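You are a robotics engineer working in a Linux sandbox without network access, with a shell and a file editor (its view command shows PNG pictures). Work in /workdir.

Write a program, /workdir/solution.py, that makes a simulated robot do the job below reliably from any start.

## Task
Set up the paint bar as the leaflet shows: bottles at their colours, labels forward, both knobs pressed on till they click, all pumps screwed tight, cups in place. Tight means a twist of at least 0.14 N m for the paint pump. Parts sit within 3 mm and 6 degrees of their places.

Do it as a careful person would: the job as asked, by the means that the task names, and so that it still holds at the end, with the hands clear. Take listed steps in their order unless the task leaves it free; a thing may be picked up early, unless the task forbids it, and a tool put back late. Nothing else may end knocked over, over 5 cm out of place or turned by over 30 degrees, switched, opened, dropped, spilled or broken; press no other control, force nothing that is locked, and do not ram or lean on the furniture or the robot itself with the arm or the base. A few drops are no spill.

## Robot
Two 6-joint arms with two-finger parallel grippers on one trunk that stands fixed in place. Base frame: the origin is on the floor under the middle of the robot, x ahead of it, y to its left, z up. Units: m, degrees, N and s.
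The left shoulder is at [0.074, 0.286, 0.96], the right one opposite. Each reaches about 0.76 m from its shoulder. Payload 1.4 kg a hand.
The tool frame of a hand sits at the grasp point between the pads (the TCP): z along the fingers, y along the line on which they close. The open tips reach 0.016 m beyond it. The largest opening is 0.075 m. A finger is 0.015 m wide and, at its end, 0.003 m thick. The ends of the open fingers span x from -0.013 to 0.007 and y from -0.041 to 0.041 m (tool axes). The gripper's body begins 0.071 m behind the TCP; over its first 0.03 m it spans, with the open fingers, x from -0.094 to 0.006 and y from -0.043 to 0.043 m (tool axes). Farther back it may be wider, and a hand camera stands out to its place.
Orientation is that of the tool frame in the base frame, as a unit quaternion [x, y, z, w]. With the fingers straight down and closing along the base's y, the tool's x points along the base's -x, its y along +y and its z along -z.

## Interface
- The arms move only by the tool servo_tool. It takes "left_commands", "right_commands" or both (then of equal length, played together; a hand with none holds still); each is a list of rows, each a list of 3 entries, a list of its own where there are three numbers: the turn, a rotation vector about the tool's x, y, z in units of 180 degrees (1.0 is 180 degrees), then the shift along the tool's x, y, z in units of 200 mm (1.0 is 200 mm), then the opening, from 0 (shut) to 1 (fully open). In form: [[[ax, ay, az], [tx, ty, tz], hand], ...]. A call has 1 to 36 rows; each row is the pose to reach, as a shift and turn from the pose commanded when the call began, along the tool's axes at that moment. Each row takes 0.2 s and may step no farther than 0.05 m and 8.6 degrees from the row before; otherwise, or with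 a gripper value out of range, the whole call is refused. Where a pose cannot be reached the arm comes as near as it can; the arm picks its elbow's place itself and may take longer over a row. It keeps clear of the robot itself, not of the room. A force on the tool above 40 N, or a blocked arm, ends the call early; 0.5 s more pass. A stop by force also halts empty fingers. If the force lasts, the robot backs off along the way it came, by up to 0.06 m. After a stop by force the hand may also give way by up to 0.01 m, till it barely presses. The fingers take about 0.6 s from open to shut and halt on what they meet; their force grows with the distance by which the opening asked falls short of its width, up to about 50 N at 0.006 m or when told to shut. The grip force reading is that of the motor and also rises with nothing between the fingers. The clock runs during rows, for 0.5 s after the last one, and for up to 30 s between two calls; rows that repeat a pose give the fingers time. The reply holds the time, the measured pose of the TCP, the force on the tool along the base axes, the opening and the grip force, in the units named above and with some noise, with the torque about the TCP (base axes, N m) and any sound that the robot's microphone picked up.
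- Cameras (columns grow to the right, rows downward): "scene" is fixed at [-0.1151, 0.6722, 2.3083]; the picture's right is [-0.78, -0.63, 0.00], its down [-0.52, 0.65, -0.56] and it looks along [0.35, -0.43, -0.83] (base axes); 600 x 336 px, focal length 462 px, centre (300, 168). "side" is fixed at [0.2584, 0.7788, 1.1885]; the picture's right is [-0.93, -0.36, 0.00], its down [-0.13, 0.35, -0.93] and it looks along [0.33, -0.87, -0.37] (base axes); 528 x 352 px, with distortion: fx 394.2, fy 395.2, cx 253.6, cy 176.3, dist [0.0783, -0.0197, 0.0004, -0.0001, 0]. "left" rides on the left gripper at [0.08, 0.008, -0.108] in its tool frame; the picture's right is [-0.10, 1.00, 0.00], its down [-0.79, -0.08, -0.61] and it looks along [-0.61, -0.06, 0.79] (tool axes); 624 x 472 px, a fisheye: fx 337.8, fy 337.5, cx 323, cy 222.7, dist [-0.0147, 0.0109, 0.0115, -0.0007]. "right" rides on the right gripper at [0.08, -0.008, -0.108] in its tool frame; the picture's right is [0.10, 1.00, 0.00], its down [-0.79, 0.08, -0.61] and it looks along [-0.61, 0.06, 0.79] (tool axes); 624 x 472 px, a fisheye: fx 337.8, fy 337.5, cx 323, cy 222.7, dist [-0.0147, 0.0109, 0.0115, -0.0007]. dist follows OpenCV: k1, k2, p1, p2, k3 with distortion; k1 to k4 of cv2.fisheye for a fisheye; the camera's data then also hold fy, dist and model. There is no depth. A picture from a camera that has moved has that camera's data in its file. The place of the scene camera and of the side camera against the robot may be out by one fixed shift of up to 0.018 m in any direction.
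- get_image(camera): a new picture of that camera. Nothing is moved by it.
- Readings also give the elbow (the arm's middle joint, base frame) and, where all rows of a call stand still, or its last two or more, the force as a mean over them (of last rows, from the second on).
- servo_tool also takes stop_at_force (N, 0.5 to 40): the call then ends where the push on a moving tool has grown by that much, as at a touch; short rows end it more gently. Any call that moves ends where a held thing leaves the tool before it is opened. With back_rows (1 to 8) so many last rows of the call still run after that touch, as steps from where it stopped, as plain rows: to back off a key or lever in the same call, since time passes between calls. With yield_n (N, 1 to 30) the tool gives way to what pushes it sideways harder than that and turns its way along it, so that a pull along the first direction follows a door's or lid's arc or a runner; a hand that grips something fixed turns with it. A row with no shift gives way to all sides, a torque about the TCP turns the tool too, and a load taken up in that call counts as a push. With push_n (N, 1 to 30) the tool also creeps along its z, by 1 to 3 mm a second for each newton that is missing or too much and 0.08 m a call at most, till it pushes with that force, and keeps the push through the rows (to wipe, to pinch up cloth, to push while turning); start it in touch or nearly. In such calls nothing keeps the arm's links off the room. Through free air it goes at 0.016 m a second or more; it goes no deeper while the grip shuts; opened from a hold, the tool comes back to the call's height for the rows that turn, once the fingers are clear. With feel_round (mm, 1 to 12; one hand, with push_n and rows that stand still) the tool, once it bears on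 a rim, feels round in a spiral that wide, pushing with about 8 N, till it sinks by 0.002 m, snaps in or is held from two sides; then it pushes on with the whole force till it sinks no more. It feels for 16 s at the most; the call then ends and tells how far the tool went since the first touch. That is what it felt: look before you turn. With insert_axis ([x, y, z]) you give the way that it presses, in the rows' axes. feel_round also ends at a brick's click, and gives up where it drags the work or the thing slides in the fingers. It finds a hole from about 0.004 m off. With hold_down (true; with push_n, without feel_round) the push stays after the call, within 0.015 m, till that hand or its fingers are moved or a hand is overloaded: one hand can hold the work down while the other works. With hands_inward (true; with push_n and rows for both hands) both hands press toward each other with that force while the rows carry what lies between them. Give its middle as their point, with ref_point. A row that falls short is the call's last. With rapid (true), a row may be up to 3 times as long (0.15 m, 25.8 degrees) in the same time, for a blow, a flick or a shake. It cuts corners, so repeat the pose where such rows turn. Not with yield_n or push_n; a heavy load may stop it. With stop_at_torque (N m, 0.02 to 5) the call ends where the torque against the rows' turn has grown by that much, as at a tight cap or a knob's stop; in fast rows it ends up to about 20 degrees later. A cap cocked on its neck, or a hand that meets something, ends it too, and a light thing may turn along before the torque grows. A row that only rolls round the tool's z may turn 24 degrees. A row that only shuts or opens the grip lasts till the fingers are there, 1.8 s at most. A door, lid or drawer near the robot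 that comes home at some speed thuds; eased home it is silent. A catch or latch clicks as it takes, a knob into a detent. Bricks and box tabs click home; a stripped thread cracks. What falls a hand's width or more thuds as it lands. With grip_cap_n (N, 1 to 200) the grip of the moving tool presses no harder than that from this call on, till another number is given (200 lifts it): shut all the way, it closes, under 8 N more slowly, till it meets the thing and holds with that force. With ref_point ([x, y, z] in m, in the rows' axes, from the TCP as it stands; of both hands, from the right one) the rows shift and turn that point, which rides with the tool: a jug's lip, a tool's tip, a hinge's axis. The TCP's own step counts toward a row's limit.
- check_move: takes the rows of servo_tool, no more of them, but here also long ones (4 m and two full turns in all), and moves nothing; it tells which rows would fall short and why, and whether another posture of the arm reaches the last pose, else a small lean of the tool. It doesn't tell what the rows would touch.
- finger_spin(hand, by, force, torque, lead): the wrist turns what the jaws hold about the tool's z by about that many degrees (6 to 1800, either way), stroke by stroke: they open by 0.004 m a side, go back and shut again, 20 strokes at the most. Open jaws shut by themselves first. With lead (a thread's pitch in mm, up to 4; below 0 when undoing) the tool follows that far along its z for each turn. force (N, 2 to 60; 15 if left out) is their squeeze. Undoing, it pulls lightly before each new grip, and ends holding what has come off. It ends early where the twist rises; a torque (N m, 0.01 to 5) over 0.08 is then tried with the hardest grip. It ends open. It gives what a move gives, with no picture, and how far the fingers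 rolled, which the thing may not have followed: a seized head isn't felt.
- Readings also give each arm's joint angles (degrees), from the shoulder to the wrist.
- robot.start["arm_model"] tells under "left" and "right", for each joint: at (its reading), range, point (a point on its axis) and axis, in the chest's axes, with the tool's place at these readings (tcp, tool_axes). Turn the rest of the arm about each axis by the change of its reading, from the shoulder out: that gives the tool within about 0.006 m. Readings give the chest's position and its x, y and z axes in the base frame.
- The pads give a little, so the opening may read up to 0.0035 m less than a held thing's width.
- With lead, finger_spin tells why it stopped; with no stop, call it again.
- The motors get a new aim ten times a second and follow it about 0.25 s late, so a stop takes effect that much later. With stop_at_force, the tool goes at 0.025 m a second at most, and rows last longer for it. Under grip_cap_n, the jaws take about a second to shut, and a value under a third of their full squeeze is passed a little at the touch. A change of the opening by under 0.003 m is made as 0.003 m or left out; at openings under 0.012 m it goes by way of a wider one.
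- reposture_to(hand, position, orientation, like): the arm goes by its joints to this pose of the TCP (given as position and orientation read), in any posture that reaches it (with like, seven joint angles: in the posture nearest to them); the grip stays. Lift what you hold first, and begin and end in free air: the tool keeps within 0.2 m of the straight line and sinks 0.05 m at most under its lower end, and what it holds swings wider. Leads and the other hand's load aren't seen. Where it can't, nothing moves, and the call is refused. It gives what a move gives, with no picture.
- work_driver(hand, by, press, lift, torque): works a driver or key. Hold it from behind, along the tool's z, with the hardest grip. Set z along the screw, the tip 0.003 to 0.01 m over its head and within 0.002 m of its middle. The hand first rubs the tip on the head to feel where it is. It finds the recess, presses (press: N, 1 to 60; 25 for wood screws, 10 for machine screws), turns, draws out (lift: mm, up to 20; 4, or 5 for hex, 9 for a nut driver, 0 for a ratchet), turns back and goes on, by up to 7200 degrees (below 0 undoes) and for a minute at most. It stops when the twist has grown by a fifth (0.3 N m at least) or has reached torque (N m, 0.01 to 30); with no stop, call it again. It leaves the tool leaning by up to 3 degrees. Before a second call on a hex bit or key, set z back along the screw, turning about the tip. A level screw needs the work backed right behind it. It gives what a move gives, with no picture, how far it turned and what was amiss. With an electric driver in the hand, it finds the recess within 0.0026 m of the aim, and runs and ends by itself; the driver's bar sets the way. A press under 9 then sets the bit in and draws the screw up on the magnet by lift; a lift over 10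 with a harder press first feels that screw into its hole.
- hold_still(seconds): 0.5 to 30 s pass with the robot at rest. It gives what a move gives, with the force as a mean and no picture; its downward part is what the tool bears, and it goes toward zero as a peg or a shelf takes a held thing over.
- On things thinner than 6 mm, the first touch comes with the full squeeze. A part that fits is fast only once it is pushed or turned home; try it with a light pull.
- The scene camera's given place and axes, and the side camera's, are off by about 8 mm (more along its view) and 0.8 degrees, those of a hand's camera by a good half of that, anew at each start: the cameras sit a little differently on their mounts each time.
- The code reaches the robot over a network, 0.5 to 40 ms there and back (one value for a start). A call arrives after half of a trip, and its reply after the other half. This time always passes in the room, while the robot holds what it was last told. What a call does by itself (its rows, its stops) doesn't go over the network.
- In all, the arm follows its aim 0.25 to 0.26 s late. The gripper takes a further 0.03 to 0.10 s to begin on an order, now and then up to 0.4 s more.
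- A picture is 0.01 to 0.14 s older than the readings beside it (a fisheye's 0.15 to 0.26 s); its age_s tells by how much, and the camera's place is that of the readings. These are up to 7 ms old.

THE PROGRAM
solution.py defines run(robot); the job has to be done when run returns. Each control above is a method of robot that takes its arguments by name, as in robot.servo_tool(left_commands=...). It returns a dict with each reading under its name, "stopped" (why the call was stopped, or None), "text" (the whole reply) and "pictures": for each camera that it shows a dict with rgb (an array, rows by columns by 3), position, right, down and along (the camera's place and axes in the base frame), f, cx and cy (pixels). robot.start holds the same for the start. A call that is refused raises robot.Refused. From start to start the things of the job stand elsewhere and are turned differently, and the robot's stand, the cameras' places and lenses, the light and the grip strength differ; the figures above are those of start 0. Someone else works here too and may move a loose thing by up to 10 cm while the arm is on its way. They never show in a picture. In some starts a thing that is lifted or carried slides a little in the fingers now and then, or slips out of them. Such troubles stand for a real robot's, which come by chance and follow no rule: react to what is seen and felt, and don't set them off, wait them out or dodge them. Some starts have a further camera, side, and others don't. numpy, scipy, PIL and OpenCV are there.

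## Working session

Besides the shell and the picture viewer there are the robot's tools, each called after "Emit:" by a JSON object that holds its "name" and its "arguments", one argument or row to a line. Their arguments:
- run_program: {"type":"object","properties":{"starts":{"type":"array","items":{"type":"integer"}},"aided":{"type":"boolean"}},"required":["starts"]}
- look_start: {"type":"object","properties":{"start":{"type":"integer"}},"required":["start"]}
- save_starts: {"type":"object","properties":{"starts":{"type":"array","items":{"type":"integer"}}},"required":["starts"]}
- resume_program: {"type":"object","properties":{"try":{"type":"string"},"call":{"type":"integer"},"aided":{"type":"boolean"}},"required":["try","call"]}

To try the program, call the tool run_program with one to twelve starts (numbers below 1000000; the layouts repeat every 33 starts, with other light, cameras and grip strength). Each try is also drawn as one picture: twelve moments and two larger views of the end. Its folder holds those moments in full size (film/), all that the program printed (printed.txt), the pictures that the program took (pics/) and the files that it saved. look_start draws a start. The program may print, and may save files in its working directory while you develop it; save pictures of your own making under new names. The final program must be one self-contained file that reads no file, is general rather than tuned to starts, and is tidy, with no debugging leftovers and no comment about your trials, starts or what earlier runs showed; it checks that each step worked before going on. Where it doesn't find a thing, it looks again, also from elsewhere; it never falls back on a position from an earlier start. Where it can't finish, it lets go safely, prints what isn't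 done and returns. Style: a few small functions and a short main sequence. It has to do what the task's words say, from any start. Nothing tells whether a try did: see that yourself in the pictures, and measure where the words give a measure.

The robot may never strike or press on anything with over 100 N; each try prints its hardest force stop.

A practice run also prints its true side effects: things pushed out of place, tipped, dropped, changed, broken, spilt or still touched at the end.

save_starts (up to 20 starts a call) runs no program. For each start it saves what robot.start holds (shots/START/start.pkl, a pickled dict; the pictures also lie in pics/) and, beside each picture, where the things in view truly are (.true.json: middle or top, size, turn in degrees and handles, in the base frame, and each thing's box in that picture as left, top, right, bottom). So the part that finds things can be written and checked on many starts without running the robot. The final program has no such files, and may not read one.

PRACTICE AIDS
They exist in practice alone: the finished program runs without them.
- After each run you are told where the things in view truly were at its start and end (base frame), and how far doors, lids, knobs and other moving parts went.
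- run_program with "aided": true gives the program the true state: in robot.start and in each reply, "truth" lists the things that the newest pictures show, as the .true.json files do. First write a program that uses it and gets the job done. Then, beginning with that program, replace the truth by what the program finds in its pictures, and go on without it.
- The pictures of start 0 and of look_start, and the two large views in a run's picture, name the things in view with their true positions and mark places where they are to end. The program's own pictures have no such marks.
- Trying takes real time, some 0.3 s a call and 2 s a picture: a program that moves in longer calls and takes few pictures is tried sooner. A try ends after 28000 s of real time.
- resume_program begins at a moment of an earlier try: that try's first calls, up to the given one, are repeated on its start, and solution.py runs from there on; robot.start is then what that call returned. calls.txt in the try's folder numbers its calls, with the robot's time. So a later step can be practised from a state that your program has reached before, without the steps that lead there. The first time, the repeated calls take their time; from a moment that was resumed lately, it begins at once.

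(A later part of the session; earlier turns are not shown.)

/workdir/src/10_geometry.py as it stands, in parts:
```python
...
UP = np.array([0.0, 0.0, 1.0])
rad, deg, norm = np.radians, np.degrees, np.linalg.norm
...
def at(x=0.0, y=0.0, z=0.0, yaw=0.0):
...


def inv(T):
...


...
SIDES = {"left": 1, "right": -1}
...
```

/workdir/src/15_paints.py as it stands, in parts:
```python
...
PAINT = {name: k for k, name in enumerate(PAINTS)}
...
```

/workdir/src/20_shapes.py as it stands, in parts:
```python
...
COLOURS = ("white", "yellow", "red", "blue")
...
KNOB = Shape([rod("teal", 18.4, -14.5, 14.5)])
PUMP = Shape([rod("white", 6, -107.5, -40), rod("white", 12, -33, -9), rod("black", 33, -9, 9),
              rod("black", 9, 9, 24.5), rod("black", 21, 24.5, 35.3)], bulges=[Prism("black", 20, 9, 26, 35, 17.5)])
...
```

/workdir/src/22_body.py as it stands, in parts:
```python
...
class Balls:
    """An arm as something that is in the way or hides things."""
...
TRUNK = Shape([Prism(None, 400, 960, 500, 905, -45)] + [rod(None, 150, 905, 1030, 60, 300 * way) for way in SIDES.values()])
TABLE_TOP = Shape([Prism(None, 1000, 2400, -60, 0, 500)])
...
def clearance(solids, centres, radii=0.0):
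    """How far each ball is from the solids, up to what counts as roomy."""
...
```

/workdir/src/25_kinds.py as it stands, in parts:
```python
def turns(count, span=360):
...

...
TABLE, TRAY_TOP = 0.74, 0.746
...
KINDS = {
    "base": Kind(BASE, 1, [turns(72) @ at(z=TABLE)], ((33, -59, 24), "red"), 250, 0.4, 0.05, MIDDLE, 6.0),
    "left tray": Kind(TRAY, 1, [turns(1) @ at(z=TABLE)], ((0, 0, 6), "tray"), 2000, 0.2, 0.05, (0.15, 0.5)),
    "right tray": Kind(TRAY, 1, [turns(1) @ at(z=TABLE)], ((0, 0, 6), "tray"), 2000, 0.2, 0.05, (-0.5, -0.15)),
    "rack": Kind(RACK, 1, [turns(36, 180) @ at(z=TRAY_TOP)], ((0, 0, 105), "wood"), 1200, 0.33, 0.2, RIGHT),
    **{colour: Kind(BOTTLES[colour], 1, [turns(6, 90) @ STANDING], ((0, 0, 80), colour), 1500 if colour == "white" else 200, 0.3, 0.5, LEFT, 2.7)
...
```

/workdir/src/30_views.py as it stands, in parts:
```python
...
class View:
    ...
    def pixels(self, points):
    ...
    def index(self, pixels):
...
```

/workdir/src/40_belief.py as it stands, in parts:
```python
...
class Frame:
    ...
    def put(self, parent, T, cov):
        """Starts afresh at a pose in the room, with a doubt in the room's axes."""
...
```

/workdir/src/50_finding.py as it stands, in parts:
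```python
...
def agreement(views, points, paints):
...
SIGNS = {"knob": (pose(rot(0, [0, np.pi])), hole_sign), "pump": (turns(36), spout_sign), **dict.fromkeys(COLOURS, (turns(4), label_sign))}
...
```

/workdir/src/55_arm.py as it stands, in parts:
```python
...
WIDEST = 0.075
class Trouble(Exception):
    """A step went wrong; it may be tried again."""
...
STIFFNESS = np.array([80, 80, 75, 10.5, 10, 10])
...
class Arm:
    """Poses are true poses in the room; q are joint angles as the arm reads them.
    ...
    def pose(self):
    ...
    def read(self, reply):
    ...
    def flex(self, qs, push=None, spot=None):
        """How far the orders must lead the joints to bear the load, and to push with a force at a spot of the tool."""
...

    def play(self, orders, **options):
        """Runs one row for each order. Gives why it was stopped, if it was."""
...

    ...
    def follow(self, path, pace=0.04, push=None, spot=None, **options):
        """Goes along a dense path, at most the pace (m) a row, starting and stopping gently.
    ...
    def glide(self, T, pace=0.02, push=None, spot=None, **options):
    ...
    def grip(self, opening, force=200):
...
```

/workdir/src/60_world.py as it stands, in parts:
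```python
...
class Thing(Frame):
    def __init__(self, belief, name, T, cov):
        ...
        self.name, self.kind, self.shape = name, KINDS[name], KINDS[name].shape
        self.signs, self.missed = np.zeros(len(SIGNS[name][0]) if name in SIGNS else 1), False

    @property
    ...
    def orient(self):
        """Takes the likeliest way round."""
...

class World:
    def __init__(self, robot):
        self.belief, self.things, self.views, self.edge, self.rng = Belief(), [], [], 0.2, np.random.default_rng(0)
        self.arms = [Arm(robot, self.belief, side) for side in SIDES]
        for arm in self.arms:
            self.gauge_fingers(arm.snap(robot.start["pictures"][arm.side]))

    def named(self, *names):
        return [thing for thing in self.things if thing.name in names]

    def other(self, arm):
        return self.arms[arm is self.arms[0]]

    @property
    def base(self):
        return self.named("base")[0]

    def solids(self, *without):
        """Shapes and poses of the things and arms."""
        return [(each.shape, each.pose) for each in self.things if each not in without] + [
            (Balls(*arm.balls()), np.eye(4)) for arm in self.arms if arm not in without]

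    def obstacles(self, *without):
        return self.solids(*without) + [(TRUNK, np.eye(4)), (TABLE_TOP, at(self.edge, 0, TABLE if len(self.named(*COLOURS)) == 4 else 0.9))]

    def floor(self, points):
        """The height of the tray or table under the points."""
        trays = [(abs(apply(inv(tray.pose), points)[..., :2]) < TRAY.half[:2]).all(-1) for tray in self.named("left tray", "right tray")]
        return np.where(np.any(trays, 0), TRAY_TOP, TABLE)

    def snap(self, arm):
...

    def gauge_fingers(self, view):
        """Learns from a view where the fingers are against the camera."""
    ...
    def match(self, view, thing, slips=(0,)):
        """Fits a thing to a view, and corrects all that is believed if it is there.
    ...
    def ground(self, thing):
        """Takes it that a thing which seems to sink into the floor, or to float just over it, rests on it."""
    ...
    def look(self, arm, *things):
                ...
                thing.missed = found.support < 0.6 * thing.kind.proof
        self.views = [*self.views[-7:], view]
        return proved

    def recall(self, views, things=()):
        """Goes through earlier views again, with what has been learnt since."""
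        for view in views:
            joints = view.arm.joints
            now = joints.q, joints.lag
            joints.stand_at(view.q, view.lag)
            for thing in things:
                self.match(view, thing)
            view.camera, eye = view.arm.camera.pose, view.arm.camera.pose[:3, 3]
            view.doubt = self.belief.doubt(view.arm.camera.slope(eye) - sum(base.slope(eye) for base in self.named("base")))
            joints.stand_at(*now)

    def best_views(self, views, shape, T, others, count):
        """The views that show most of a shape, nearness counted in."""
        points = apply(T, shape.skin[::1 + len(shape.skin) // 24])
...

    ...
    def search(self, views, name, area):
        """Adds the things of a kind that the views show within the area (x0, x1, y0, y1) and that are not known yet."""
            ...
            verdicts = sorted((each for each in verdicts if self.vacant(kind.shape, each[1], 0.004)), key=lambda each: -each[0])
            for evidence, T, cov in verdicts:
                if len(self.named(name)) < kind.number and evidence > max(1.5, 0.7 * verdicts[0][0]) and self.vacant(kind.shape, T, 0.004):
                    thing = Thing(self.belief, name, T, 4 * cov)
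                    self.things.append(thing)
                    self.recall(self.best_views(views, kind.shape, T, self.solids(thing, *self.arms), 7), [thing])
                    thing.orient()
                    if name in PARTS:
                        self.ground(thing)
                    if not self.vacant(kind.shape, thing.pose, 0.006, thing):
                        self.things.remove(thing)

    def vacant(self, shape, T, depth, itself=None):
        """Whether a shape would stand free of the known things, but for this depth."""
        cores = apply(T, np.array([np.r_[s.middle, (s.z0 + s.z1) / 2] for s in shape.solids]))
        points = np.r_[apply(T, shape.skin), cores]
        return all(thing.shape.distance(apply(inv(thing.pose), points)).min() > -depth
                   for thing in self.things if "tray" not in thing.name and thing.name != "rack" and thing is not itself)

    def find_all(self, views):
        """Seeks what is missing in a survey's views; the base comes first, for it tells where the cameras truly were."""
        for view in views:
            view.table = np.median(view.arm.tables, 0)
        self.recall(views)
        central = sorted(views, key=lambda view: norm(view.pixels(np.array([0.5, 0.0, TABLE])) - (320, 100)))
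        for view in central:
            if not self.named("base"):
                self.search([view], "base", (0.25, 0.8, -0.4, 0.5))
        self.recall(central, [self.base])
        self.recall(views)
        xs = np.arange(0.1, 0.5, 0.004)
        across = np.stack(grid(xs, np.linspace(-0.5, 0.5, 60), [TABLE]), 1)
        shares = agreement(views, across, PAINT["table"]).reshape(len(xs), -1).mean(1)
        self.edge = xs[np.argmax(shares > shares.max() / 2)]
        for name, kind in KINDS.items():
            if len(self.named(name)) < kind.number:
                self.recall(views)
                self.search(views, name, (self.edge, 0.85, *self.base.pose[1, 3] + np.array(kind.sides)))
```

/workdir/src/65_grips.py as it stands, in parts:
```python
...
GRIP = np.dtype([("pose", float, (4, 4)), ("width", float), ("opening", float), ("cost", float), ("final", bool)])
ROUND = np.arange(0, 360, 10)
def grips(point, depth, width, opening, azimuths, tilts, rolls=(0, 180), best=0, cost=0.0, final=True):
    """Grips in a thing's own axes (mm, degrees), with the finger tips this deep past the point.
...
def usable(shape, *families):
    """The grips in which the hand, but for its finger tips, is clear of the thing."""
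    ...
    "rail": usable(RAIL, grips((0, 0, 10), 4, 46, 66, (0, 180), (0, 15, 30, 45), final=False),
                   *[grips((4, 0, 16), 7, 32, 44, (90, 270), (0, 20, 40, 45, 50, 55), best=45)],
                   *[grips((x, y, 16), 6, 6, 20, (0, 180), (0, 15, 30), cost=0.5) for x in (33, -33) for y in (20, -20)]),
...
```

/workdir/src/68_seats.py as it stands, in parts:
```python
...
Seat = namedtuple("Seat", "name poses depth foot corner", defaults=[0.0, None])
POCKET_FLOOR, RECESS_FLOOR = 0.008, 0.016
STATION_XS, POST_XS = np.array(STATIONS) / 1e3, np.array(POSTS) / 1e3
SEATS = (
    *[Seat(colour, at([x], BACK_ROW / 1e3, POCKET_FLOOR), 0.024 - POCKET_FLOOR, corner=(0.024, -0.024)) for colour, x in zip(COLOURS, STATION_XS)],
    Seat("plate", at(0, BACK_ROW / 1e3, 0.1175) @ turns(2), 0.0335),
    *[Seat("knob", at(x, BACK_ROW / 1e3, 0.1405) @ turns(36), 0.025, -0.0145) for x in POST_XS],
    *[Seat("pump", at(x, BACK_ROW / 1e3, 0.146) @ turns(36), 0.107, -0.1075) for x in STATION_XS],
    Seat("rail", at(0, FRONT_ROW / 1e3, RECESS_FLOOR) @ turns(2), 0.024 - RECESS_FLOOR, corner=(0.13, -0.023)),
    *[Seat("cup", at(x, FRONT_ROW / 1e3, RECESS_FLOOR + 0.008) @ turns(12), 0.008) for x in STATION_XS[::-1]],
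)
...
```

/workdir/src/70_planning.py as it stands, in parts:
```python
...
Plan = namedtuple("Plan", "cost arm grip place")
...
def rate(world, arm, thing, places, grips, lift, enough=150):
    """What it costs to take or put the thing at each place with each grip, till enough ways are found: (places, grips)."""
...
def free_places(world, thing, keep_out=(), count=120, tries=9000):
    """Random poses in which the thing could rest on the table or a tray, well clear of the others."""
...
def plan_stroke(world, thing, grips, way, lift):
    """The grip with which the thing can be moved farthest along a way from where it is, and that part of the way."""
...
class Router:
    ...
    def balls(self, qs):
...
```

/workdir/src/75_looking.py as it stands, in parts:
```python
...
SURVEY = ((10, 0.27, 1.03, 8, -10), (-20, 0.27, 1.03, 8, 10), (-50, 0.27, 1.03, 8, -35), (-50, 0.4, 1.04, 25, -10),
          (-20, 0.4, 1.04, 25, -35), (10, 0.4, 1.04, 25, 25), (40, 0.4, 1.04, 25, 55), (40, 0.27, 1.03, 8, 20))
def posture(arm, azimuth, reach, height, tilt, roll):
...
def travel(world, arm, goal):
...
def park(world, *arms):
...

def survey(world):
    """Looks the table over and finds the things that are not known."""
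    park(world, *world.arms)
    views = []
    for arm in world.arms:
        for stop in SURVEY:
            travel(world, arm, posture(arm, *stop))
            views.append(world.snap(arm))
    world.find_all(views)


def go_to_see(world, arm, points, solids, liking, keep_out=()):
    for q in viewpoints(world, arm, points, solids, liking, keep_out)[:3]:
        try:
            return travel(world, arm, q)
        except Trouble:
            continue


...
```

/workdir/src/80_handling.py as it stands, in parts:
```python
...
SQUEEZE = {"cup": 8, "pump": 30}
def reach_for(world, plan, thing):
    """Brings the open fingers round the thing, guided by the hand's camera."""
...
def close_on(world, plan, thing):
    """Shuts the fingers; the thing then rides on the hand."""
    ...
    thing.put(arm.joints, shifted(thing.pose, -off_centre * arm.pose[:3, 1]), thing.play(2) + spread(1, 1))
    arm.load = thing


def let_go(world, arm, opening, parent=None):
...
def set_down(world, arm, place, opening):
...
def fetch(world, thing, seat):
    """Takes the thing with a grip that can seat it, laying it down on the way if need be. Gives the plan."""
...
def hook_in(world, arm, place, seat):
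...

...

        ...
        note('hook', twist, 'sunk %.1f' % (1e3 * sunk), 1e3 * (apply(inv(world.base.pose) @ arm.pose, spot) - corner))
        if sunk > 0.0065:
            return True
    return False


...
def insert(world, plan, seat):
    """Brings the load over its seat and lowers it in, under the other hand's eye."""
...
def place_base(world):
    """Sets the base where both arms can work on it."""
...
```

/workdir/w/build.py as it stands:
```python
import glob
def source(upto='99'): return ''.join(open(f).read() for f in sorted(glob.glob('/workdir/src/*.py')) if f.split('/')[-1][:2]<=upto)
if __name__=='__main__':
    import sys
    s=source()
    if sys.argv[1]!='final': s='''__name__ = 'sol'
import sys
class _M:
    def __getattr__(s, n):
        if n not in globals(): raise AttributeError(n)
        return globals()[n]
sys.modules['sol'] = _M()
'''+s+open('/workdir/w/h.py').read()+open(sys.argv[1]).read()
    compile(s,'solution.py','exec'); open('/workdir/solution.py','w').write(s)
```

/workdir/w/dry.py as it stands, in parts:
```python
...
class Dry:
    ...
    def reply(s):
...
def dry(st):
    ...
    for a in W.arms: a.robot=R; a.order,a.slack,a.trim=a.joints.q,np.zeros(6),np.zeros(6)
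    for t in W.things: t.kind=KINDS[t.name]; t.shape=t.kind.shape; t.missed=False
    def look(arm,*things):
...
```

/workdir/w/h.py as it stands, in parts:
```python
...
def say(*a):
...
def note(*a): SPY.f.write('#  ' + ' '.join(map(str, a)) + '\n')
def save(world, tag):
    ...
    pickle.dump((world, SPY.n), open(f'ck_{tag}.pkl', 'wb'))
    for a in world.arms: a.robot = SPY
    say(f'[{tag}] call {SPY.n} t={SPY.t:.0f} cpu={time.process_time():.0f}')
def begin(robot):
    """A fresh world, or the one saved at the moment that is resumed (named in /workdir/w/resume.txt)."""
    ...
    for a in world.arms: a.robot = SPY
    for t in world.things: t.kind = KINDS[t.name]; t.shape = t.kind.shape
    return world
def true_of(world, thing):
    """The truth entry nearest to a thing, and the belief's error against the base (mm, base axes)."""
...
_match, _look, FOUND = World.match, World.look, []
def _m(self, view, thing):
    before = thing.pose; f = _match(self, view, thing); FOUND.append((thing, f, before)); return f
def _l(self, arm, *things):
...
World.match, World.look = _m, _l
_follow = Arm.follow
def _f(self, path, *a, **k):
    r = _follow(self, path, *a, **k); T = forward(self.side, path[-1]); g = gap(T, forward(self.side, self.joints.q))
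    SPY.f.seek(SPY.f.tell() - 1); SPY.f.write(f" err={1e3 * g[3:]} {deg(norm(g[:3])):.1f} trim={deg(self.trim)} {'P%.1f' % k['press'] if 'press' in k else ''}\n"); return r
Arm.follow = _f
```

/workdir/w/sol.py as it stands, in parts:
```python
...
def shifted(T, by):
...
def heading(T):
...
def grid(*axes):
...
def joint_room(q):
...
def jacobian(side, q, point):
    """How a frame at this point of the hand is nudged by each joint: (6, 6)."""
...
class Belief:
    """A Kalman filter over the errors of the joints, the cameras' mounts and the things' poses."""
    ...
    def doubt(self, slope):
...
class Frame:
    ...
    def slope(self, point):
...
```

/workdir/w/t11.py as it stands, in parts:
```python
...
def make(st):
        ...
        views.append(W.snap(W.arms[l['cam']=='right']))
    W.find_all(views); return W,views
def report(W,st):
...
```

View /workdir/w/a.png

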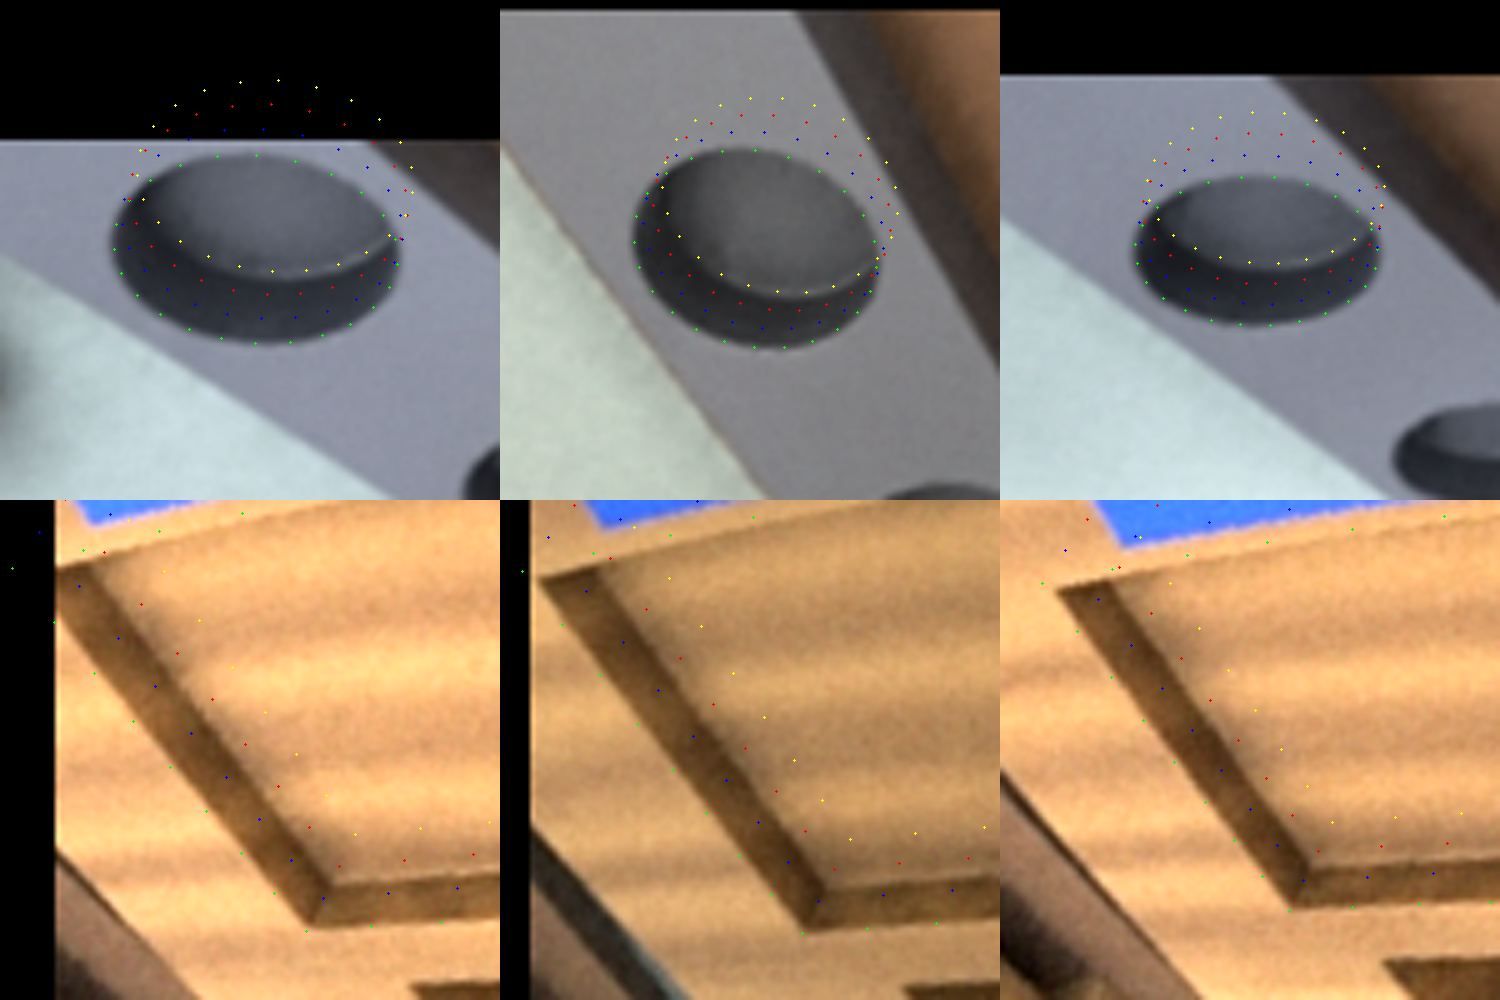

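```bash
cd /workdir; python - <<'E'
def sub(f,a,b):
    s=open(f).read(); assert s.count(a)==1,(f,a,s.count(a)); open(f,'w').write(s.replace(a,b))
sub('src/68_seats.py','0.008, 0.016','0.008, 0.019')
sub('src/68_seats.py','RECESS_FLOOR + 0.008) @ turns(12), 0.008)','RECESS_FLOOR + 0.005) @ turns(12), 0.011)')
sub('src/80_handling.py','''        if sunk > 0.0065:
            return True
    return False''','''        if sunk > 0.0065:
            return True
    return rim < 0.008''')
sub('src/65_grips.py','''*[grips((4, 0, 16), 7, 32, 44, (90, 270), (0, 20, 40, 45, 50, 55), best=45)],''','''grips((2, 0, 16), 6, 32, 44, (90, 270), (0, 20, 40, 45, 50), best=45),''')
open('src/65_grips.py','a').write('''# Grips from above, with the wrist over the thing, to press it on or to turn it.
WORKING_GRIPS = {
    "knob": usable(KNOB, grips((0, 0, 6), 8, 18.4, 34, ROUND, (5, 15, 25), [0], best=15)),
    "pump": usable(PUMP, grips((0, 0, 3), 5, 33, 47, ROUND, (5, 15, 25, 35), [0], best=15)),
}


''')
s=open('src/65_grips.py').read().replace('}\n\n\n# Grips from','}\n# Grips from'); open('src/65_grips.py','w').write(s)
sub('src/55_arm.py','''    def play(self''','''    def effort(self, point):
        """The torque about a point and the force that the joints' springs put on what the hand touches."""
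        q = self.joints.q
        return np.linalg.solve(jacobian(self.side, q, point).T, STIFFNESS * (self.order - q - self.slack - self.trim - self.flex(q)))

    def play(self''')
sub('w/h.py',"    r = _follow(self, path, *a, **k); T","    q0, o0 = self.joints.q, self.order; r = _follow(self, path, *a, **k); push = k.get('push', a[1] if len(a) > 1 else None); FR.append((self.side, q0, o0, path, self.order, self.joints.q, self.load and (self.load.name, self.load.local), push, r)); T")
sub('w/h.py',"""{'P%.1f' % k['press'] if 'press' in k else ''}""","""{'' if push is None else 'P%s' % push}""")
sub('w/h.py',"_follow = Arm.follow","_follow, FR = Arm.follow, []")
sub('w/h.py',"    for a in world.arms: a.robot = SPY\n    say(f'[{tag}] call {SPY.n} t={SPY.t:.0f} cpu={time.process_time():.0f}')","    for a in world.arms: a.robot = SPY\n    pickle.dump(FR, open('fr.pkl', 'wb')); note(f'[{tag}] call {SPY.n} t={SPY.t:.0f} cpu={time.process_time():.0f}'); print(f'[{tag} {SPY.n}]', end=' ')")
E
cat > w/e2.py <<'E'
_take = take
def take(world, plan, thing):
    note('take', thing.name, plan.arm.side, 'cost %.1f tilt %.0f w %.0f' % (plan.cost, deg(np.arccos(-(thing.pose @ plan.grip['pose'])[2, 2])), 1e3 * plan.grip['width']), 'signs', thing.signs[:4]); _take(world, plan, thing); note('width %.1f' % (1e3 * plan.arm.width), true_of(world, thing))
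def press_home(world, knob, seat):
    plan = min((Plan(c.min(), arm, WORKING_GRIPS['knob'][c.argmin()], None) for arm in world.arms for c in [rate(world, arm, knob, knob.pose[None], WORKING_GRIPS['knob'], 0.01)[0] + WORKING_GRIPS['knob']['cost']]), key=lambda p: p.cost)
    arm = plan.arm; reach_for(world, plan, knob); close_on(world, plan, knob); T = arm.pose
    for force in (4, 8, 12, 16, 20, 25, 30, 35):
        stopped = arm.glide(pose(T[:3, :3], arm.pose[:3, 3]), 0.008, -UP * force)
        note('press', force, 'sunk %.1f' % (1e3 * (T[2, 3] - arm.pose[2, 3])), stopped, arm.force, [(k, v) for k, v in arm.reply.items() if not k.startswith(('left', 'right', 'chest', 'text', 'pictures', 'truth'))])
        if stopped or 'click' in arm.reply['text']: break
    arm.glide(arm.pose, 0.02, 0 * UP); let_go(world, arm, plan.grip['opening'], world.base); world.look(arm, knob)
def screw(world, pump, seat):
    total = 0
    for stroke in range(7):
        plan = plan_stroke(world, pump, WORKING_GRIPS['pump'], pump.pose @ at(yaw=-rad(np.arange(0, 241, 10))), 0.045)
        if not plan.arm: raise Trouble('no stroke')
        arm = plan.arm; SQUEEZE['pump'] = 12; reach_for(world, plan, pump); close_on(world, plan, pump); SQUEEZE['pump'] = 30
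        start = at(*pump.pose[:3, 3]); hold = inv(start) @ arm.pose; note('stroke', arm.side, len(plan.place), 'w %.1f' % (1e3 * arm.width), arm.reply[arm.side + '_grasp_force'], true_of(world, pump)); tight = False
        for k in range(0, len(plan.place) - 1, 3):
            angles = np.arange(k, min(k + 3, len(plan.place) - 1) + 0.1, 0.5) * 10
            arm.follow(arm.joints.solve(shifted(start, UP * (pump.pose[2, 3] - start[2, 3])) @ at(yaw=-rad(angles[1:])) @ hold), 0.02, -2 * UP); total += angles[-1] - angles[0]
            e = arm.effort(pump.pose[:3, 3]); note('turned', total, 'z %.1f' % (1e3 * (pump.pose[2, 3] - start[2, 3])), 'twist %.2f' % -e[2], 'F', e[3:], 'ft', arm.reply[arm.side + '_ft_torque'])
            if -e[2] > 0.2 and tight: break
            tight = -e[2] > 0.2
        arm.glide(arm.pose, 0.02, 0 * UP); let_go(world, arm, plan.grip['opening'], world.base); arm.glide(shifted(arm.pose, 0.01 * UP)); pump.signs *= 0; world.look(arm, pump); note('spout', np.argmax(pump.signs) * 10, pump.signs.max()); pump.orient()
        if tight: break
    say('screwed', total, end=' ') if 0 else note('screwed', total)
def do_seat(world, seat, k):
    loose = [x for x in world.named(seat.name) if not x.parent]
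    if not loose: raise Trouble('no ' + seat.name)
    thing = min(loose, key=lambda x: x.pose[0, 3] - 2 * x.pose[2, 3]); plan = fetch(world, thing, seat); arm = plan.arm; n = SPY.n
    watcher = insert(world, plan, seat); world.look(watcher, world.base, thing); note('down', true_of(world, thing))
    let_go(world, arm, plan.grip['opening'], world.base); world.look(watcher, world.base, thing); say(SPY.n - n, (true_of(world, thing) or '')[:58]); note(true_of(world, thing))
    if seat.name in ('knob', 'pump'):
        save(world, f'{seat.name}{k}in'); {'knob': press_home, 'pump': screw}[seat.name](world, thing, seat); note('after', true_of(world, thing))
def run(robot):
    world = begin(robot)
    try:
        if not world.things:
            survey(world); save(world, 'survey')
            say('missing', [(n, k.number - len(world.named(n))) for n, k in KINDS.items() if len(world.named(n)) < k.number])
        place_base(world); save(world, 'base'); note('base', 1e3 * world.base.pose[:3, 3], '%.1f' % deg(heading(world.base.pose)))
        for k, seat in enumerate(SEATS):
            if k in (8, 9, 10, 13, 14, 15) or any(x.parent and norm((inv(world.base.pose) @ x.pose - seat.poses[0])[:2, 3]) < 0.02 for x in world.named(seat.name)): continue
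            do_seat(world, seat, k); save(world, f'{seat.name}{k}')
    except Trouble as e: say('TROUBLE', e); save(world, 'trouble')
E
cd w; python t33.py; python dry.py 1 19 | sed 's/THERE IS NO WAY TO/NO/g'; cd ..; python w/build.py w/e2.py
```

```text
left [(32, 45, 1.6)]
right [(32, 45, 1.8), (6, 15, 2.7)]
rail [ 0.37 -0.09  0.76] reach 3 [('red yellow plate pump', 1), ('plate pump', 1), ('', 1)]
[0, 0, 20, 40, 45, 0, 0, 20, 40, 45]
1 ra:l1.3/t2/w46 ba:r0.9/t14/w16 wh:l1.5/t30/w22>29 ye:l1.4/t30/w22>29 re:l1.5/t29/w22>29 bl:l1.6/t30/w22>29 pl:r2.0/t9/w42>10 kn:l1.7/t47/w18>45 kn:r4.2/t16/w18 kn:l2.8/t15/w18>75 pu:r4.0/t6/w18 pu:r2.4/t20/w33>70 pu:r2.5/t19/w33>70 pu:r2.4/t19/w33>70 pu:r3.2/t18/w6 pu:r2.9/t10/w6 pu:r2.6/t40/w33>50 ra:l3.7/t29/w6>29 cu:l1.8/t7/w1>8 cu:l1.5/t8/w1>8 cu:l1.4/t7/w1>8 cu:l1.3/t8/w1>8 | sim 791 s, 416 calls, cpu 18
19 ra:l1.9/t20/w32 ba:r0.8/t0/w16 wh:l1.9/t45/w22>45 ye:l1.4/t30/w22>29 re:l1.9/t44/w22>45 bl:l1.9/t45/w22>45 pl:r1.8/t20/w42>20 kn:r2.4/t30/w18>29 kn:r2.8/t19/w29 kn:r2.1/t44/w18>45 pu:r2.8/t14/w12 pu:r2.5/t30/w33>59 pu:r4.1/t41/w6 pu:r3.2/t30/w21 pu:r3.9/t10/w33>80 pu:r3.4/t44/w6 pu:l3.4/t21/w33>80 NO TAKE THE PUMP ra:l3.8/t29/w6>29 cu:l1.4/t8/w1 cu:r2.3/t7/w1>8 cu:l2.0/t8/w1>8 cu:l1.4/t9/w1>8 cu:l1.3/t9/w1>8 | sim 818 s, 436 calls, cpu 22
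```

Emit:
{"name": "run_program", "arguments": {
  "starts": [4,11,17],
  "aided": true
}}

```text
start 4: the program crashed; ended at 77 s after 55 calls; force stops 0; side effects: none; picture: runs/014_start4/film.png
truly, at the start (base frame, m): paint bar base middle [0.576, 0.02, 0.816], turned -88.0 degrees; white paint bottle middle [0.625, 0.325, 0.814], turned -85.0 degrees; portion cup middle [0.48, 0.424, 0.762], turned -151.0 degrees; yellow paint bottle middle [0.535, 0.325, 0.814], turned -94.0 degrees; portion cup middle [0.466, 0.322, 0.762], turned 21.0 degrees; red paint bottle middle [0.723, 0.358, 0.808], turned 98.0 degrees; portion cup middle [0.39, 0.413, 0.762], turned -90.0 degrees; blue paint bottle middle [0.563, 0.442, 0.814], turned -42.0 degrees; portion cup middle [0.361, 0.326, 0.762], turned 119.0 degrees; neck plate middle [0.511, -0.198, 0.758], turned 0.0 degrees; cup rail middle [0.51, 0.237, 0.754], turned 0.0 degrees; paint pump middle [0.404, -0.391, 0.761], turned 148.0 degrees; paint pump middle [0.497, -0.307, 0.761], turned -3.0 degrees; paint pump middle [0.548, -0.392, 0.761], turned 91.0 degrees; paint pump middle [0.713, -0.345, 0.755], turned -17.0 degrees; post knob middle [0.387, -0.247, 0.755], turned -119.0 degrees
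truly, at the end (base frame, m): paint bar base middle [0.576, 0.02, 0.816], turned -88.0 degrees; white paint bottle middle [0.625, 0.325, 0.814], turned -85.0 degrees; portion cup middle [0.48, 0.424, 0.762], turned -151.0 degrees; yellow paint bottle middle [0.535, 0.325, 0.814], turned -94.0 degrees; portion cup middle [0.466, 0.322, 0.762], turned 21.0 degrees; red paint bottle middle [0.723, 0.358, 0.808], turned 98.0 degrees; portion cup middle [0.39, 0.413, 0.762], turned -90.0 degrees; blue paint bottle middle [0.563, 0.442, 0.814], turned -42.0 degrees; portion cup middle [0.361, 0.326, 0.762], turned 119.0 degrees; neck plate middle [0.511, -0.198, 0.758], turned 0.0 degrees; cup rail middle [0.51, 0.237, 0.754], turned 0.0 degrees; paint pump middle [0.404, -0.391, 0.761], turned 148.0 degrees; paint pump middle [0.497, -0.307, 0.761], turned -3.0 degrees; paint pump middle [0.548, -0.392, 0.761], turned 91.0 degrees; paint pump middle [0.713, -0.345, 0.755], turned -17.0 degrees; post knob middle [0.387, -0.247, 0.755], turned -119.0 degrees
[survey 50] missing []
Traceback (most recent call last):
  File "solution.py", line 1831, in run
    place_base(world); save(world, 'base'); note('base', 1e3 * world.base.pose[:3, 3], '%.1f' % deg(heading(world.base.pose)))
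    ~~~~~~~~~~^^^^^^^
  File "solution.py", line 1714, in place_base
    reach_for(world, plan, base)
    ~~~~~~~~~^^^^^^^^^^^^^^^^^^^
  File "solution.py", line 1532, in reach_for
    world.look(arm, thing)
    ~~~~~~~~~~^^^^^^^^^^^^
  File "solution.py", line 1780, in _l
    FOUND.clear(); state = pickle.dumps([(t.name, t.pose, self.belief.doubt(t.slope(t.pose[:3, 3]) - arm.camera.slope(t.pose[:3, 3]))) for t in self.things]); r = _look(self, arm, *things); v = self.views[-1]
                                                                                                                                                                   ~~~~~^^^^^^^^^^^^^^^^^^^^
  File "solution.py", line 1083, in look
    found = self.match(view, thing, (0, 3, 10) if thing in things else (0,))
TypeError: _m() takes 3 positional arguments but 4 were given

start 11: the program crashed; ended at 80 s after 55 calls; force stops 0; side effects: none; picture: runs/014_start11/film.png
truly, at the start (base frame, m): paint bar base middle [0.48, 0.024, 0.816], turned -92.0 degrees; white paint bottle middle [0.582, 0.366, 0.814], turned -102.0 degrees; portion cup middle [0.4, 0.404, 0.762], turned -130.0 degrees; yellow paint bottle middle [0.485, 0.325, 0.814], turned -94.0 degrees; portion cup middle [0.41, 0.333, 0.762], turned -90.0 degrees; red paint bottle middle [0.657, 0.421, 0.808], turned -103.0 degrees; portion cup middle [0.34, 0.413, 0.762], turned -90.0 degrees; blue paint bottle middle [0.485, 0.413, 0.814], turned -96.0 degrees; portion cup middle [0.34, 0.333, 0.762], turned -90.0 degrees; neck plate middle [0.47, -0.201, 0.758], turned -4.0 degrees; cup rail middle [0.46, 0.237, 0.754], turned 0.0 degrees; paint pump middle [0.34, -0.392, 0.761], turned 105.0 degrees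; paint pump middle [0.422, -0.332, 0.761], turned -105.0 degrees; paint pump middle [0.5, -0.365, 0.823], turned -4.0 degrees; paint pump middle [0.572, -0.37, 0.823], turned -4.0 degrees; post knob middle [0.318, -0.236, 0.755], turned 81.0 degrees
truly, at the end (base frame, m): paint bar base middle [0.391, 0.011, 0.816], turned -93.0 degrees; white paint bottle middle [0.582, 0.366, 0.814], turned -102.0 degrees; portion cup middle [0.4, 0.404, 0.762], turned -130.0 degrees; yellow paint bottle middle [0.485, 0.325, 0.814], turned -94.0 degrees; portion cup middle [0.41, 0.333, 0.762], turned -90.0 degrees; red paint bottle middle [0.657, 0.421, 0.808], turned -103.0 degrees; portion cup middle [0.34, 0.413, 0.762], turned -90.0 degrees; blue paint bottle middle [0.485, 0.413, 0.814], turned -96.0 degrees; portion cup middle [0.34, 0.333, 0.762], turned -90.0 degrees; neck plate middle [0.47, -0.201, 0.758], turned -4.0 degrees; cup rail middle [0.46, 0.237, 0.754], turned 0.0 degrees; paint pump middle [0.34, -0.392, 0.761], turned 105.0 degrees; paint pump middle [0.422, -0.332, 0.761], turned -105.0 degrees; paint pump middle [0.5, -0.365, 0.823], turned -4.0 degrees; paint pump middle [0.572, -0.37, 0.823], turned -4.0 degrees; post knob middle [0.318, -0.236, 0.755], turned 81.0 degrees
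[survey 50] missing []
Traceback (most recent call last):
  File "solution.py", line 1831, in run
    place_base(world); save(world, 'base'); note('base', 1e3 * world.base.pose[:3, 3], '%.1f' % deg(heading(world.base.pose)))
    ~~~~~~~~~~^^^^^^^
  File "solution.py", line 1714, in place_base
    reach_for(world, plan, base)
    ~~~~~~~~~^^^^^^^^^^^^^^^^^^^
  File "solution.py", line 1532, in reach_for
    world.look(arm, thing)
    ~~~~~~~~~~^^^^^^^^^^^^
  File "solution.py", line 1780, in _l
    FOUND.clear(); state = pickle.dumps([(t.name, t.pose, self.belief.doubt(t.slope(t.pose[:3, 3]) - arm.camera.slope(t.pose[:3, 3]))) for t in self.things]); r = _look(self, arm, *things); v = self.views[-1]
                                                                                                                                                                   ~~~~~^^^^^^^^^^^^^^^^^^^^
  File "solution.py", line 1083, in look
    found = self.match(view, thing, (0, 3, 10) if thing in things else (0,))
TypeError: _m() takes 3 positional arguments but 4 were given

start 17: the program crashed; ended at 77 s after 55 calls; force stops 0; side effects: none; picture: runs/014_start17/film.png
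truly, at the start (base frame, m): paint bar base middle [0.528, -0.029, 0.816], turned -97.0 degrees; white paint bottle middle [0.625, 0.275, 0.814], turned -85.0 degrees; portion cup middle [0.46, 0.363, 0.762], turned -90.0 degrees; yellow paint bottle middle [0.535, 0.275, 0.814], turned -94.0 degrees; portion cup middle [0.46, 0.283, 0.762], turned -90.0 degrees; red paint bottle middle [0.713, 0.315, 0.808], turned -65.0 degrees; portion cup middle [0.396, 0.34, 0.762], turned -151.0 degrees; blue paint bottle middle [0.526, 0.388, 0.814], turned 12.0 degrees; portion cup middle [0.39, 0.283, 0.762], turned -90.0 degrees; neck plate middle [0.511, -0.248, 0.758], turned 0.0 degrees; cup rail middle [0.51, 0.187, 0.754], turned 0.0 degrees; paint pump middle [0.379, -0.385, 0.758], turned -151.0 degrees; paint pump middle [0.479, -0.41, 0.823], turned 0.0 degrees; paint pump middle [0.551, -0.41, 0.823], turned 0.0 degrees; paint pump middle [0.678, -0.428, 0.759], turned 83.0 degrees; post knob middle [0.405, -0.317, 0.761], turned -90.0 degrees
truly, at the end (base frame, m): paint bar base middle [0.528, -0.029, 0.816], turned -97.0 degrees; white paint bottle middle [0.625, 0.275, 0.814], turned -85.0 degrees; portion cup middle [0.46, 0.363, 0.762], turned -90.0 degrees; yellow paint bottle middle [0.535, 0.275, 0.814], turned -94.0 degrees; portion cup middle [0.46, 0.283, 0.762], turned -90.0 degrees; red paint bottle middle [0.713, 0.315, 0.808], turned -65.0 degrees; portion cup middle [0.396, 0.34, 0.762], turned -151.0 degrees; blue paint bottle middle [0.526, 0.388, 0.814], turned 12.0 degrees; portion cup middle [0.39, 0.283, 0.762], turned -90.0 degrees; neck plate middle [0.511, -0.248, 0.758], turned 0.0 degrees; cup rail middle [0.51, 0.187, 0.754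], turned 0.0 degrees; paint pump middle [0.379, -0.385, 0.758], turned -151.0 degrees; paint pump middle [0.479, -0.41, 0.823], turned 0.0 degrees; paint pump middle [0.551, -0.41, 0.823], turned 0.0 degrees; paint pump middle [0.678, -0.428, 0.759], turned 83.0 degrees; post knob middle [0.405, -0.317, 0.761], turned -90.0 degrees
[survey 50] missing [('pump', 1)]
Traceback (most recent call last):
  File "solution.py", line 1831, in run
    place_base(world); save(world, 'base'); note('base', 1e3 * world.base.pose[:3, 3], '%.1f' % deg(heading(world.base.pose)))
    ~~~~~~~~~~^^^^^^^
  File "solution.py", line 1714, in place_base
    reach_for(world, plan, base)
    ~~~~~~~~~^^^^^^^^^^^^^^^^^^^
  File "solution.py", line 1532, in reach_for
    world.look(arm, thing)
    ~~~~~~~~~~^^^^^^^^^^^^
  File "solution.py", line 1780, in _l
    FOUND.clear(); state = pickle.dumps([(t.name, t.pose, self.belief.doubt(t.slope(t.pose[:3, 3]) - arm.camera.slope(t.pose[:3, 3]))) for t in self.things]); r = _look(self, arm, *things); v = self.views[-1]
                                                                                                                                                                   ~~~~~^^^^^^^^^^^^^^^^^^^^
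  File "solution.py", line 1083, in look
    found = self.match(view, thing, (0, 3, 10) if thing in things else (0,))
TypeError: _m() takes 3 positional arguments but 4 were given
```

```bash
cd /workdir; python - <<'E'
def sub(f,a,b):
    s=open(f).read(); assert s.count(a)==1,(f,a,s.count(a)); open(f,'w').write(s.replace(a,b))
def between(f,a,b,new):
    s=open(f).read(); i=s.index(a); j=s.index(b,i) if b else len(s); open(f,'w').write(s[:i]+new+s[j:])
f='src/60_world.py'
sub(f,'''        self.signs, self.missed = np.zeros(len(SIGNS[name][0]) if name in SIGNS else 1), False
''','''        self.signs, self.missed, self.lost = np.zeros(len(SIGNS[name][0]) if name in SIGNS else 1), False, False
''')
between(f,'class World:','    def floor','''class World:
    def __init__(self, robot):
        self.belief, self.known, self.edge, self.rng = Belief(), [], 0.2, np.random.default_rng(0)
        self.base, self.surveys, self.arms = None, 0, [Arm(robot, self.belief, side) for side in SIDES]
        for arm in self.arms:
            self.gauge_fingers(arm.snap(robot.start["pictures"][arm.side]))

    @property
    def things(self):
        """The things whose places are known."""
        return [each for each in self.known if not each.lost and not (each.parent and each.parent is self.base and self.base.lost)]

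    def named(self, *names):
        return [thing for thing in self.things if thing.name in names]

    def other(self, arm):
        return self.arms[arm is self.arms[0]]

    def solids(self, *without):
        """Shapes and poses of the things and arms."""
        return [(each.shape, each.pose) for each in self.things if each not in without] + [
            (Balls(*arm.balls()), np.eye(4)) for arm in self.arms if arm not in without]

    def obstacles(self, *without):
        """While a tall thing may stand anywhere, the table counts as being as high as that."""
        top = TABLE if len(self.named("base", *COLOURS)) == 5 else 0.9
        return self.solids(*without) + [(TRUNK, np.eye(4)), (TABLE_TOP, at(self.edge, 0, top))]

''')
sub(f,"        self.views = [*self.views[-7:], view]\n","")
between(f,'    def recall(','    def best_views','''    def recall(self, views, things=()):
        """Goes through earlier views again, with what has been learnt since. Gives the fits."""
        fits = []
        for view in views:
            joints = view.arm.joints
            now = joints.q, joints.lag
            joints.stand_at(view.q, view.lag)
            fits += [self.match(view, thing, (0, 3)) for thing in things]
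            view.camera, eye = view.arm.camera.pose, view.arm.camera.pose[:3, 3]
            view.doubt = self.belief.doubt(view.arm.camera.slope(eye) - sum(base.slope(eye) for base in self.named("base")))
            joints.stand_at(*now)
        return fits

''')
between(f,'            for evidence, T, cov in verdicts:','    def vacant','''            for evidence, T, cov in verdicts:
                if len(self.named(name)) < kind.number and evidence > max(1.5, 0.7 * verdicts[0][0]) and self.vacant(kind.shape, T, 0.004):
                    self.adopt(views, name, T, 4 * cov)

    def adopt(self, views, name, T, cov):
        """Believes in a new thing, or in a lost one at its new place."""
        if not any(each.lost for each in self.known if each.name == name):
            self.known.append(Thing(self.belief, name, T, cov))
            self.known[-1].lost = True
        thing = next(each for each in self.known if each.name == name and each.lost)
        thing.put(None, T, cov)
        thing.signs, thing.missed, thing.lost = 0 * thing.signs, False, False
        self.base = self.base or thing
        self.recall(self.best_views(views, thing.shape, T, self.solids(thing, *self.arms), 7), [thing])
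        thing.orient()
        if name in PARTS:
            self.ground(thing)
        thing.lost = not self.vacant(thing.shape, thing.pose, 0.006, thing)

    def verify(self, views, thing):
        """Gives a thing up for lost if views that should show it do not."""
        fits = self.recall(self.best_views(views, thing.shape, thing.pose, self.solids(thing, *self.arms), 4), [thing])
        thing.missed = False
        thing.lost = sum(each.count for each in fits) > 40 and sum((each.support - 0.8 * thing.kind.proof) * each.count for each in fits) < 0

''')
sub(f,'if "tray" not in thing.name and thing.name != "rack" and thing is not itself)','if "tray" not in thing.name and thing.name != "rack" and itself not in (thing, thing.parent or thing))')
between(f,'    def find_all',None,'''    def find_all(self, views):
        """Checks what is known against a survey's views, and seeks what is missing.
        The base comes first, for it tells where the cameras truly were."""
        for view in views:
            view.table = np.median(view.arm.tables, 0)
        self.recall(views)
        central = sorted(views, key=lambda view: norm(view.pixels(np.array([0.5, 0.0, TABLE])) - (320, 100)))
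        for thing in self.named("base"):
            self.verify(views, thing)
        for view in central:
            self.search([view], "base", (0.25, 0.8, -0.4, 0.5))
        if not self.named("base"):
            raise Trouble("the base is not to be seen")
        self.recall(central, [self.base])
        self.recall(views)
        for thing in self.named(*PARTS):
            if not thing.parent:
                self.verify(views, thing)
        if not self.surveys:
            xs = np.arange(0.1, 0.5, 0.004)
            shares = agreement(views, np.stack(grid(xs, np.linspace(-0.5, 0.5, 60), [TABLE]), 1), PAINT["table"]).reshape(len(xs), -1).mean(1)
            self.edge = xs[np.argmax(shares > shares.max() / 2)]
        for name, kind in KINDS.items():
            if len(self.named(name)) < kind.number:
                self.recall(views)
                sides = (-0.7, 0.7) if self.surveys and name in PARTS else kind.sides
                self.search(views, name, (self.edge, 0.85, *self.base.pose[1, 3] + np.array(sides)))
        self.surveys += 1


''')
f='src/75_looking.py'
between(f,'def survey','def go_to_see','''def survey(world):
    """Looks the table over, each time from somewhat other places, and finds the things that are not known."""
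    park(world, *world.arms)
    views = []
    for arm in world.arms:
        arm.grip(WIDEST)
        for stop in SURVEY:
            varied = posture(arm, *stop + world.rng.uniform((-12, -0.02, -0.04, 0, -25), (12, 0.04, 0, 12, 25)))
            usual = not world.base or joint_room(varied) < 0.05 or clearance(world.obstacles(arm), *arm.balls(varied)).min() < 0.02
            travel(world, arm, posture(arm, *stop) if usual else varied)
            views.append(world.snap(arm))
        park(world, arm)
    world.find_all(views)


''')
open('src/90_main.py','w').write('''# ---------------------------------------------------------------- when something has gone wrong

def held(arm):
    """The grip with which the arm has its load now."""
    return np.array([(inv(arm.load.local), arm.width, min(arm.width + 0.016, WIDEST), 0, False)], GRIP)


def lay_aside(world, arm):
    """Frees a hand: what it holds goes to the handiest free place."""
    thing, grip = arm.load, held(arm)
    world.look(arm, thing)
    if arm.width < arm.held_width - 0.003 or thing.missed:
        thing.lost = True
        return let_go(world, arm, grip["opening"][0])
    places = free_places(world, thing, count=400)
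    costs = rate(world, arm, thing, places, grip, 0.03)[:, 0]
    if not np.isfinite(costs).any():
        raise Trouble(f"there is no room for the {thing.name}")
    set_down(world, arm, places[costs.argmin()], grip["opening"][0])


def recover(world):
    for arm in world.arms:
        if arm.load:
            lay_aside(world, arm)
    survey(world)


''')
sub('src/80_handling.py','    arm.load = thing\n','    arm.load, arm.held_width = thing, arm.width\n')
f='w/h.py'
sub(f,"def _m(self, view, thing):\n    before = thing.pose; f = _match(self, view, thing)","def _m(self, view, thing, slips=(0,)):\n    global VIEW; VIEW = view; before = thing.pose; f = _match(self, view, thing, slips)")
sub(f,"v = self.views[-1]","v = VIEW")
sub(f,"for t in world.things: t.kind","for t in world.known: t.kind")
sub('w/vis.py',"for t in W.things: t.kind","for t in W.known: t.kind")
between('w/e2.py','def run(robot)',None,'''def attempt(world, step, *a):
    for k in range(3):
        try:
            if k: recover(world); note('recovered', [(n, k.number - len(world.named(n))) for n, k in KINDS.items() if len(world.named(n)) < k.number])
            return step(world, *a) or True
        except Trouble as e: say('TROUBLE', SPY.n, e); save(world, f'trouble{SPY.n}')
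def run(robot):
    world = begin(robot)
    if not world.things:
        survey(world); save(world, 'survey')
        say('missing', [(n, k.number - len(world.named(n))) for n, k in KINDS.items() if len(world.named(n)) < k.number])
    if not attempt(world, place_base): return
    save(world, 'base'); note('base', 1e3 * world.base.pose[:3, 3], '%.1f' % deg(heading(world.base.pose)))
    for k, seat in enumerate(SEATS):
        if k in (8, 9, 10, 13, 14, 15) or any(x.parent and norm((inv(world.base.pose) @ x.pose - seat.poses[0])[:2, 3]) < 0.02 for x in world.named(seat.name)): continue
        if not attempt(world, do_seat, seat, k): return
        save(world, f'{seat.name}{k}')
''')
s=open('w/t11.py').read().replace("W.find_all(views)","W.find_all(views)"); 
E
cd w; bash all11.sh 2>&1 | cut -c1-260; python dry.py 1 | sed 's/THERE IS NO WAY TO/NO/g'; cd ..; python w/build.py w/e2.py
```

```text
0 base 1, blue 1, red 2, yellow 2, white 2, plate 2, rail 1, cup 2, cup 1, cup 1, cup 2, knob 60, knob 2, pump 3, pump 2, pump 3, pump 4 edge 0.308 MISSING []
   20s
1 base 0, blue 3, red 3, yellow 3, white 3, plate 1, rail 2, cup 4, cup 3, cup 4, cup 3, knob 122 (88/0), knob 2, pump 2, pump 2, pump 2, pump 3 edge 0.208 MISSING []
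   19s
3 base 1, blue 2, red 3, yellow 1, white 1, plate 2, rail 1, cup 1, cup 1, cup 2, cup 3, knob 4, knob 86 (93/90), pump 4, pump 4, pump 4, pump 22 edge 0.368 MISSING []
   19s
8 base 1, blue 3, red 5, yellow 3, white 4, plate 3, rail 2, cup 2, cup 4, cup 3, cup 2, knob 85 (86/90), knob 3 (93/90), pump 3, pump 4, pump 3, pump 4 edge 0.308 MISSING []
   21s
13 base 0, blue 2, red 4, yellow 2, white 2, plate 2, rail 1, cup 2, cup 2, cup 2, cup 2, knob 76, knob 2, pump 2, pump 4, pump 3, pump 3 edge 0.312 MISSING []
   19s
19 base 1, blue 5, red 5, yellow 4, white 4, plate 2, rail 2, cup 5, cup 5, cup 5, cup 5, knob 114 (92/0), knob 4, pump 12, pump 2, pump 3, pump 4 edge 0.312 MISSING []
   19s
22 base 1, blue 2, red 2, yellow 2, white 2, plate 1, rail 2, cup 2, cup 2, cup 2, cup 2, knob 3, knob 52 (87/0), pump 4, pump 4, pump 5, pump 4 edge 0.316 MISSING []
   20s
27 base 1, blue 3, red 5, yellow 2, white 4, plate 1, rail 2, cup 3, cup 3, cup 3, cup 3, knob 38 (93/90), knob 2 (93/90), pump 2, pump 2, pump 2, pump 4 edge 0.312 MISSING []
   19s
1 ra:l1.3/t2/w46 ba:r0.9/t14/w16 wh:l1.5/t30/w22>29 ye:l1.4/t30/w22>29 re:l1.5/t29/w22>29 bl:l1.6/t30/w22>29 pl:r2.0/t9/w42>10 kn:l1.8/t47/w18>45 kn:r4.2/t16/w18 kn:l2.8/t15/w18>75 pu:r3.7/t8/w18 pu:r2.4/t20/w33>70 pu:r2.5/t19/w33>70 pu:r2.4/t19/w33>70 pu:r3.7/t29/w33>59 ra:l3.7/t29/w6>29 cu:l1.8/t7/w1>8 cu:l1.5/t8/w1>8 cu:l1.4/t7/w1>8 cu:l1.3/t8/w1>8 | sim 749 s, 387 calls, cpu 15
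```

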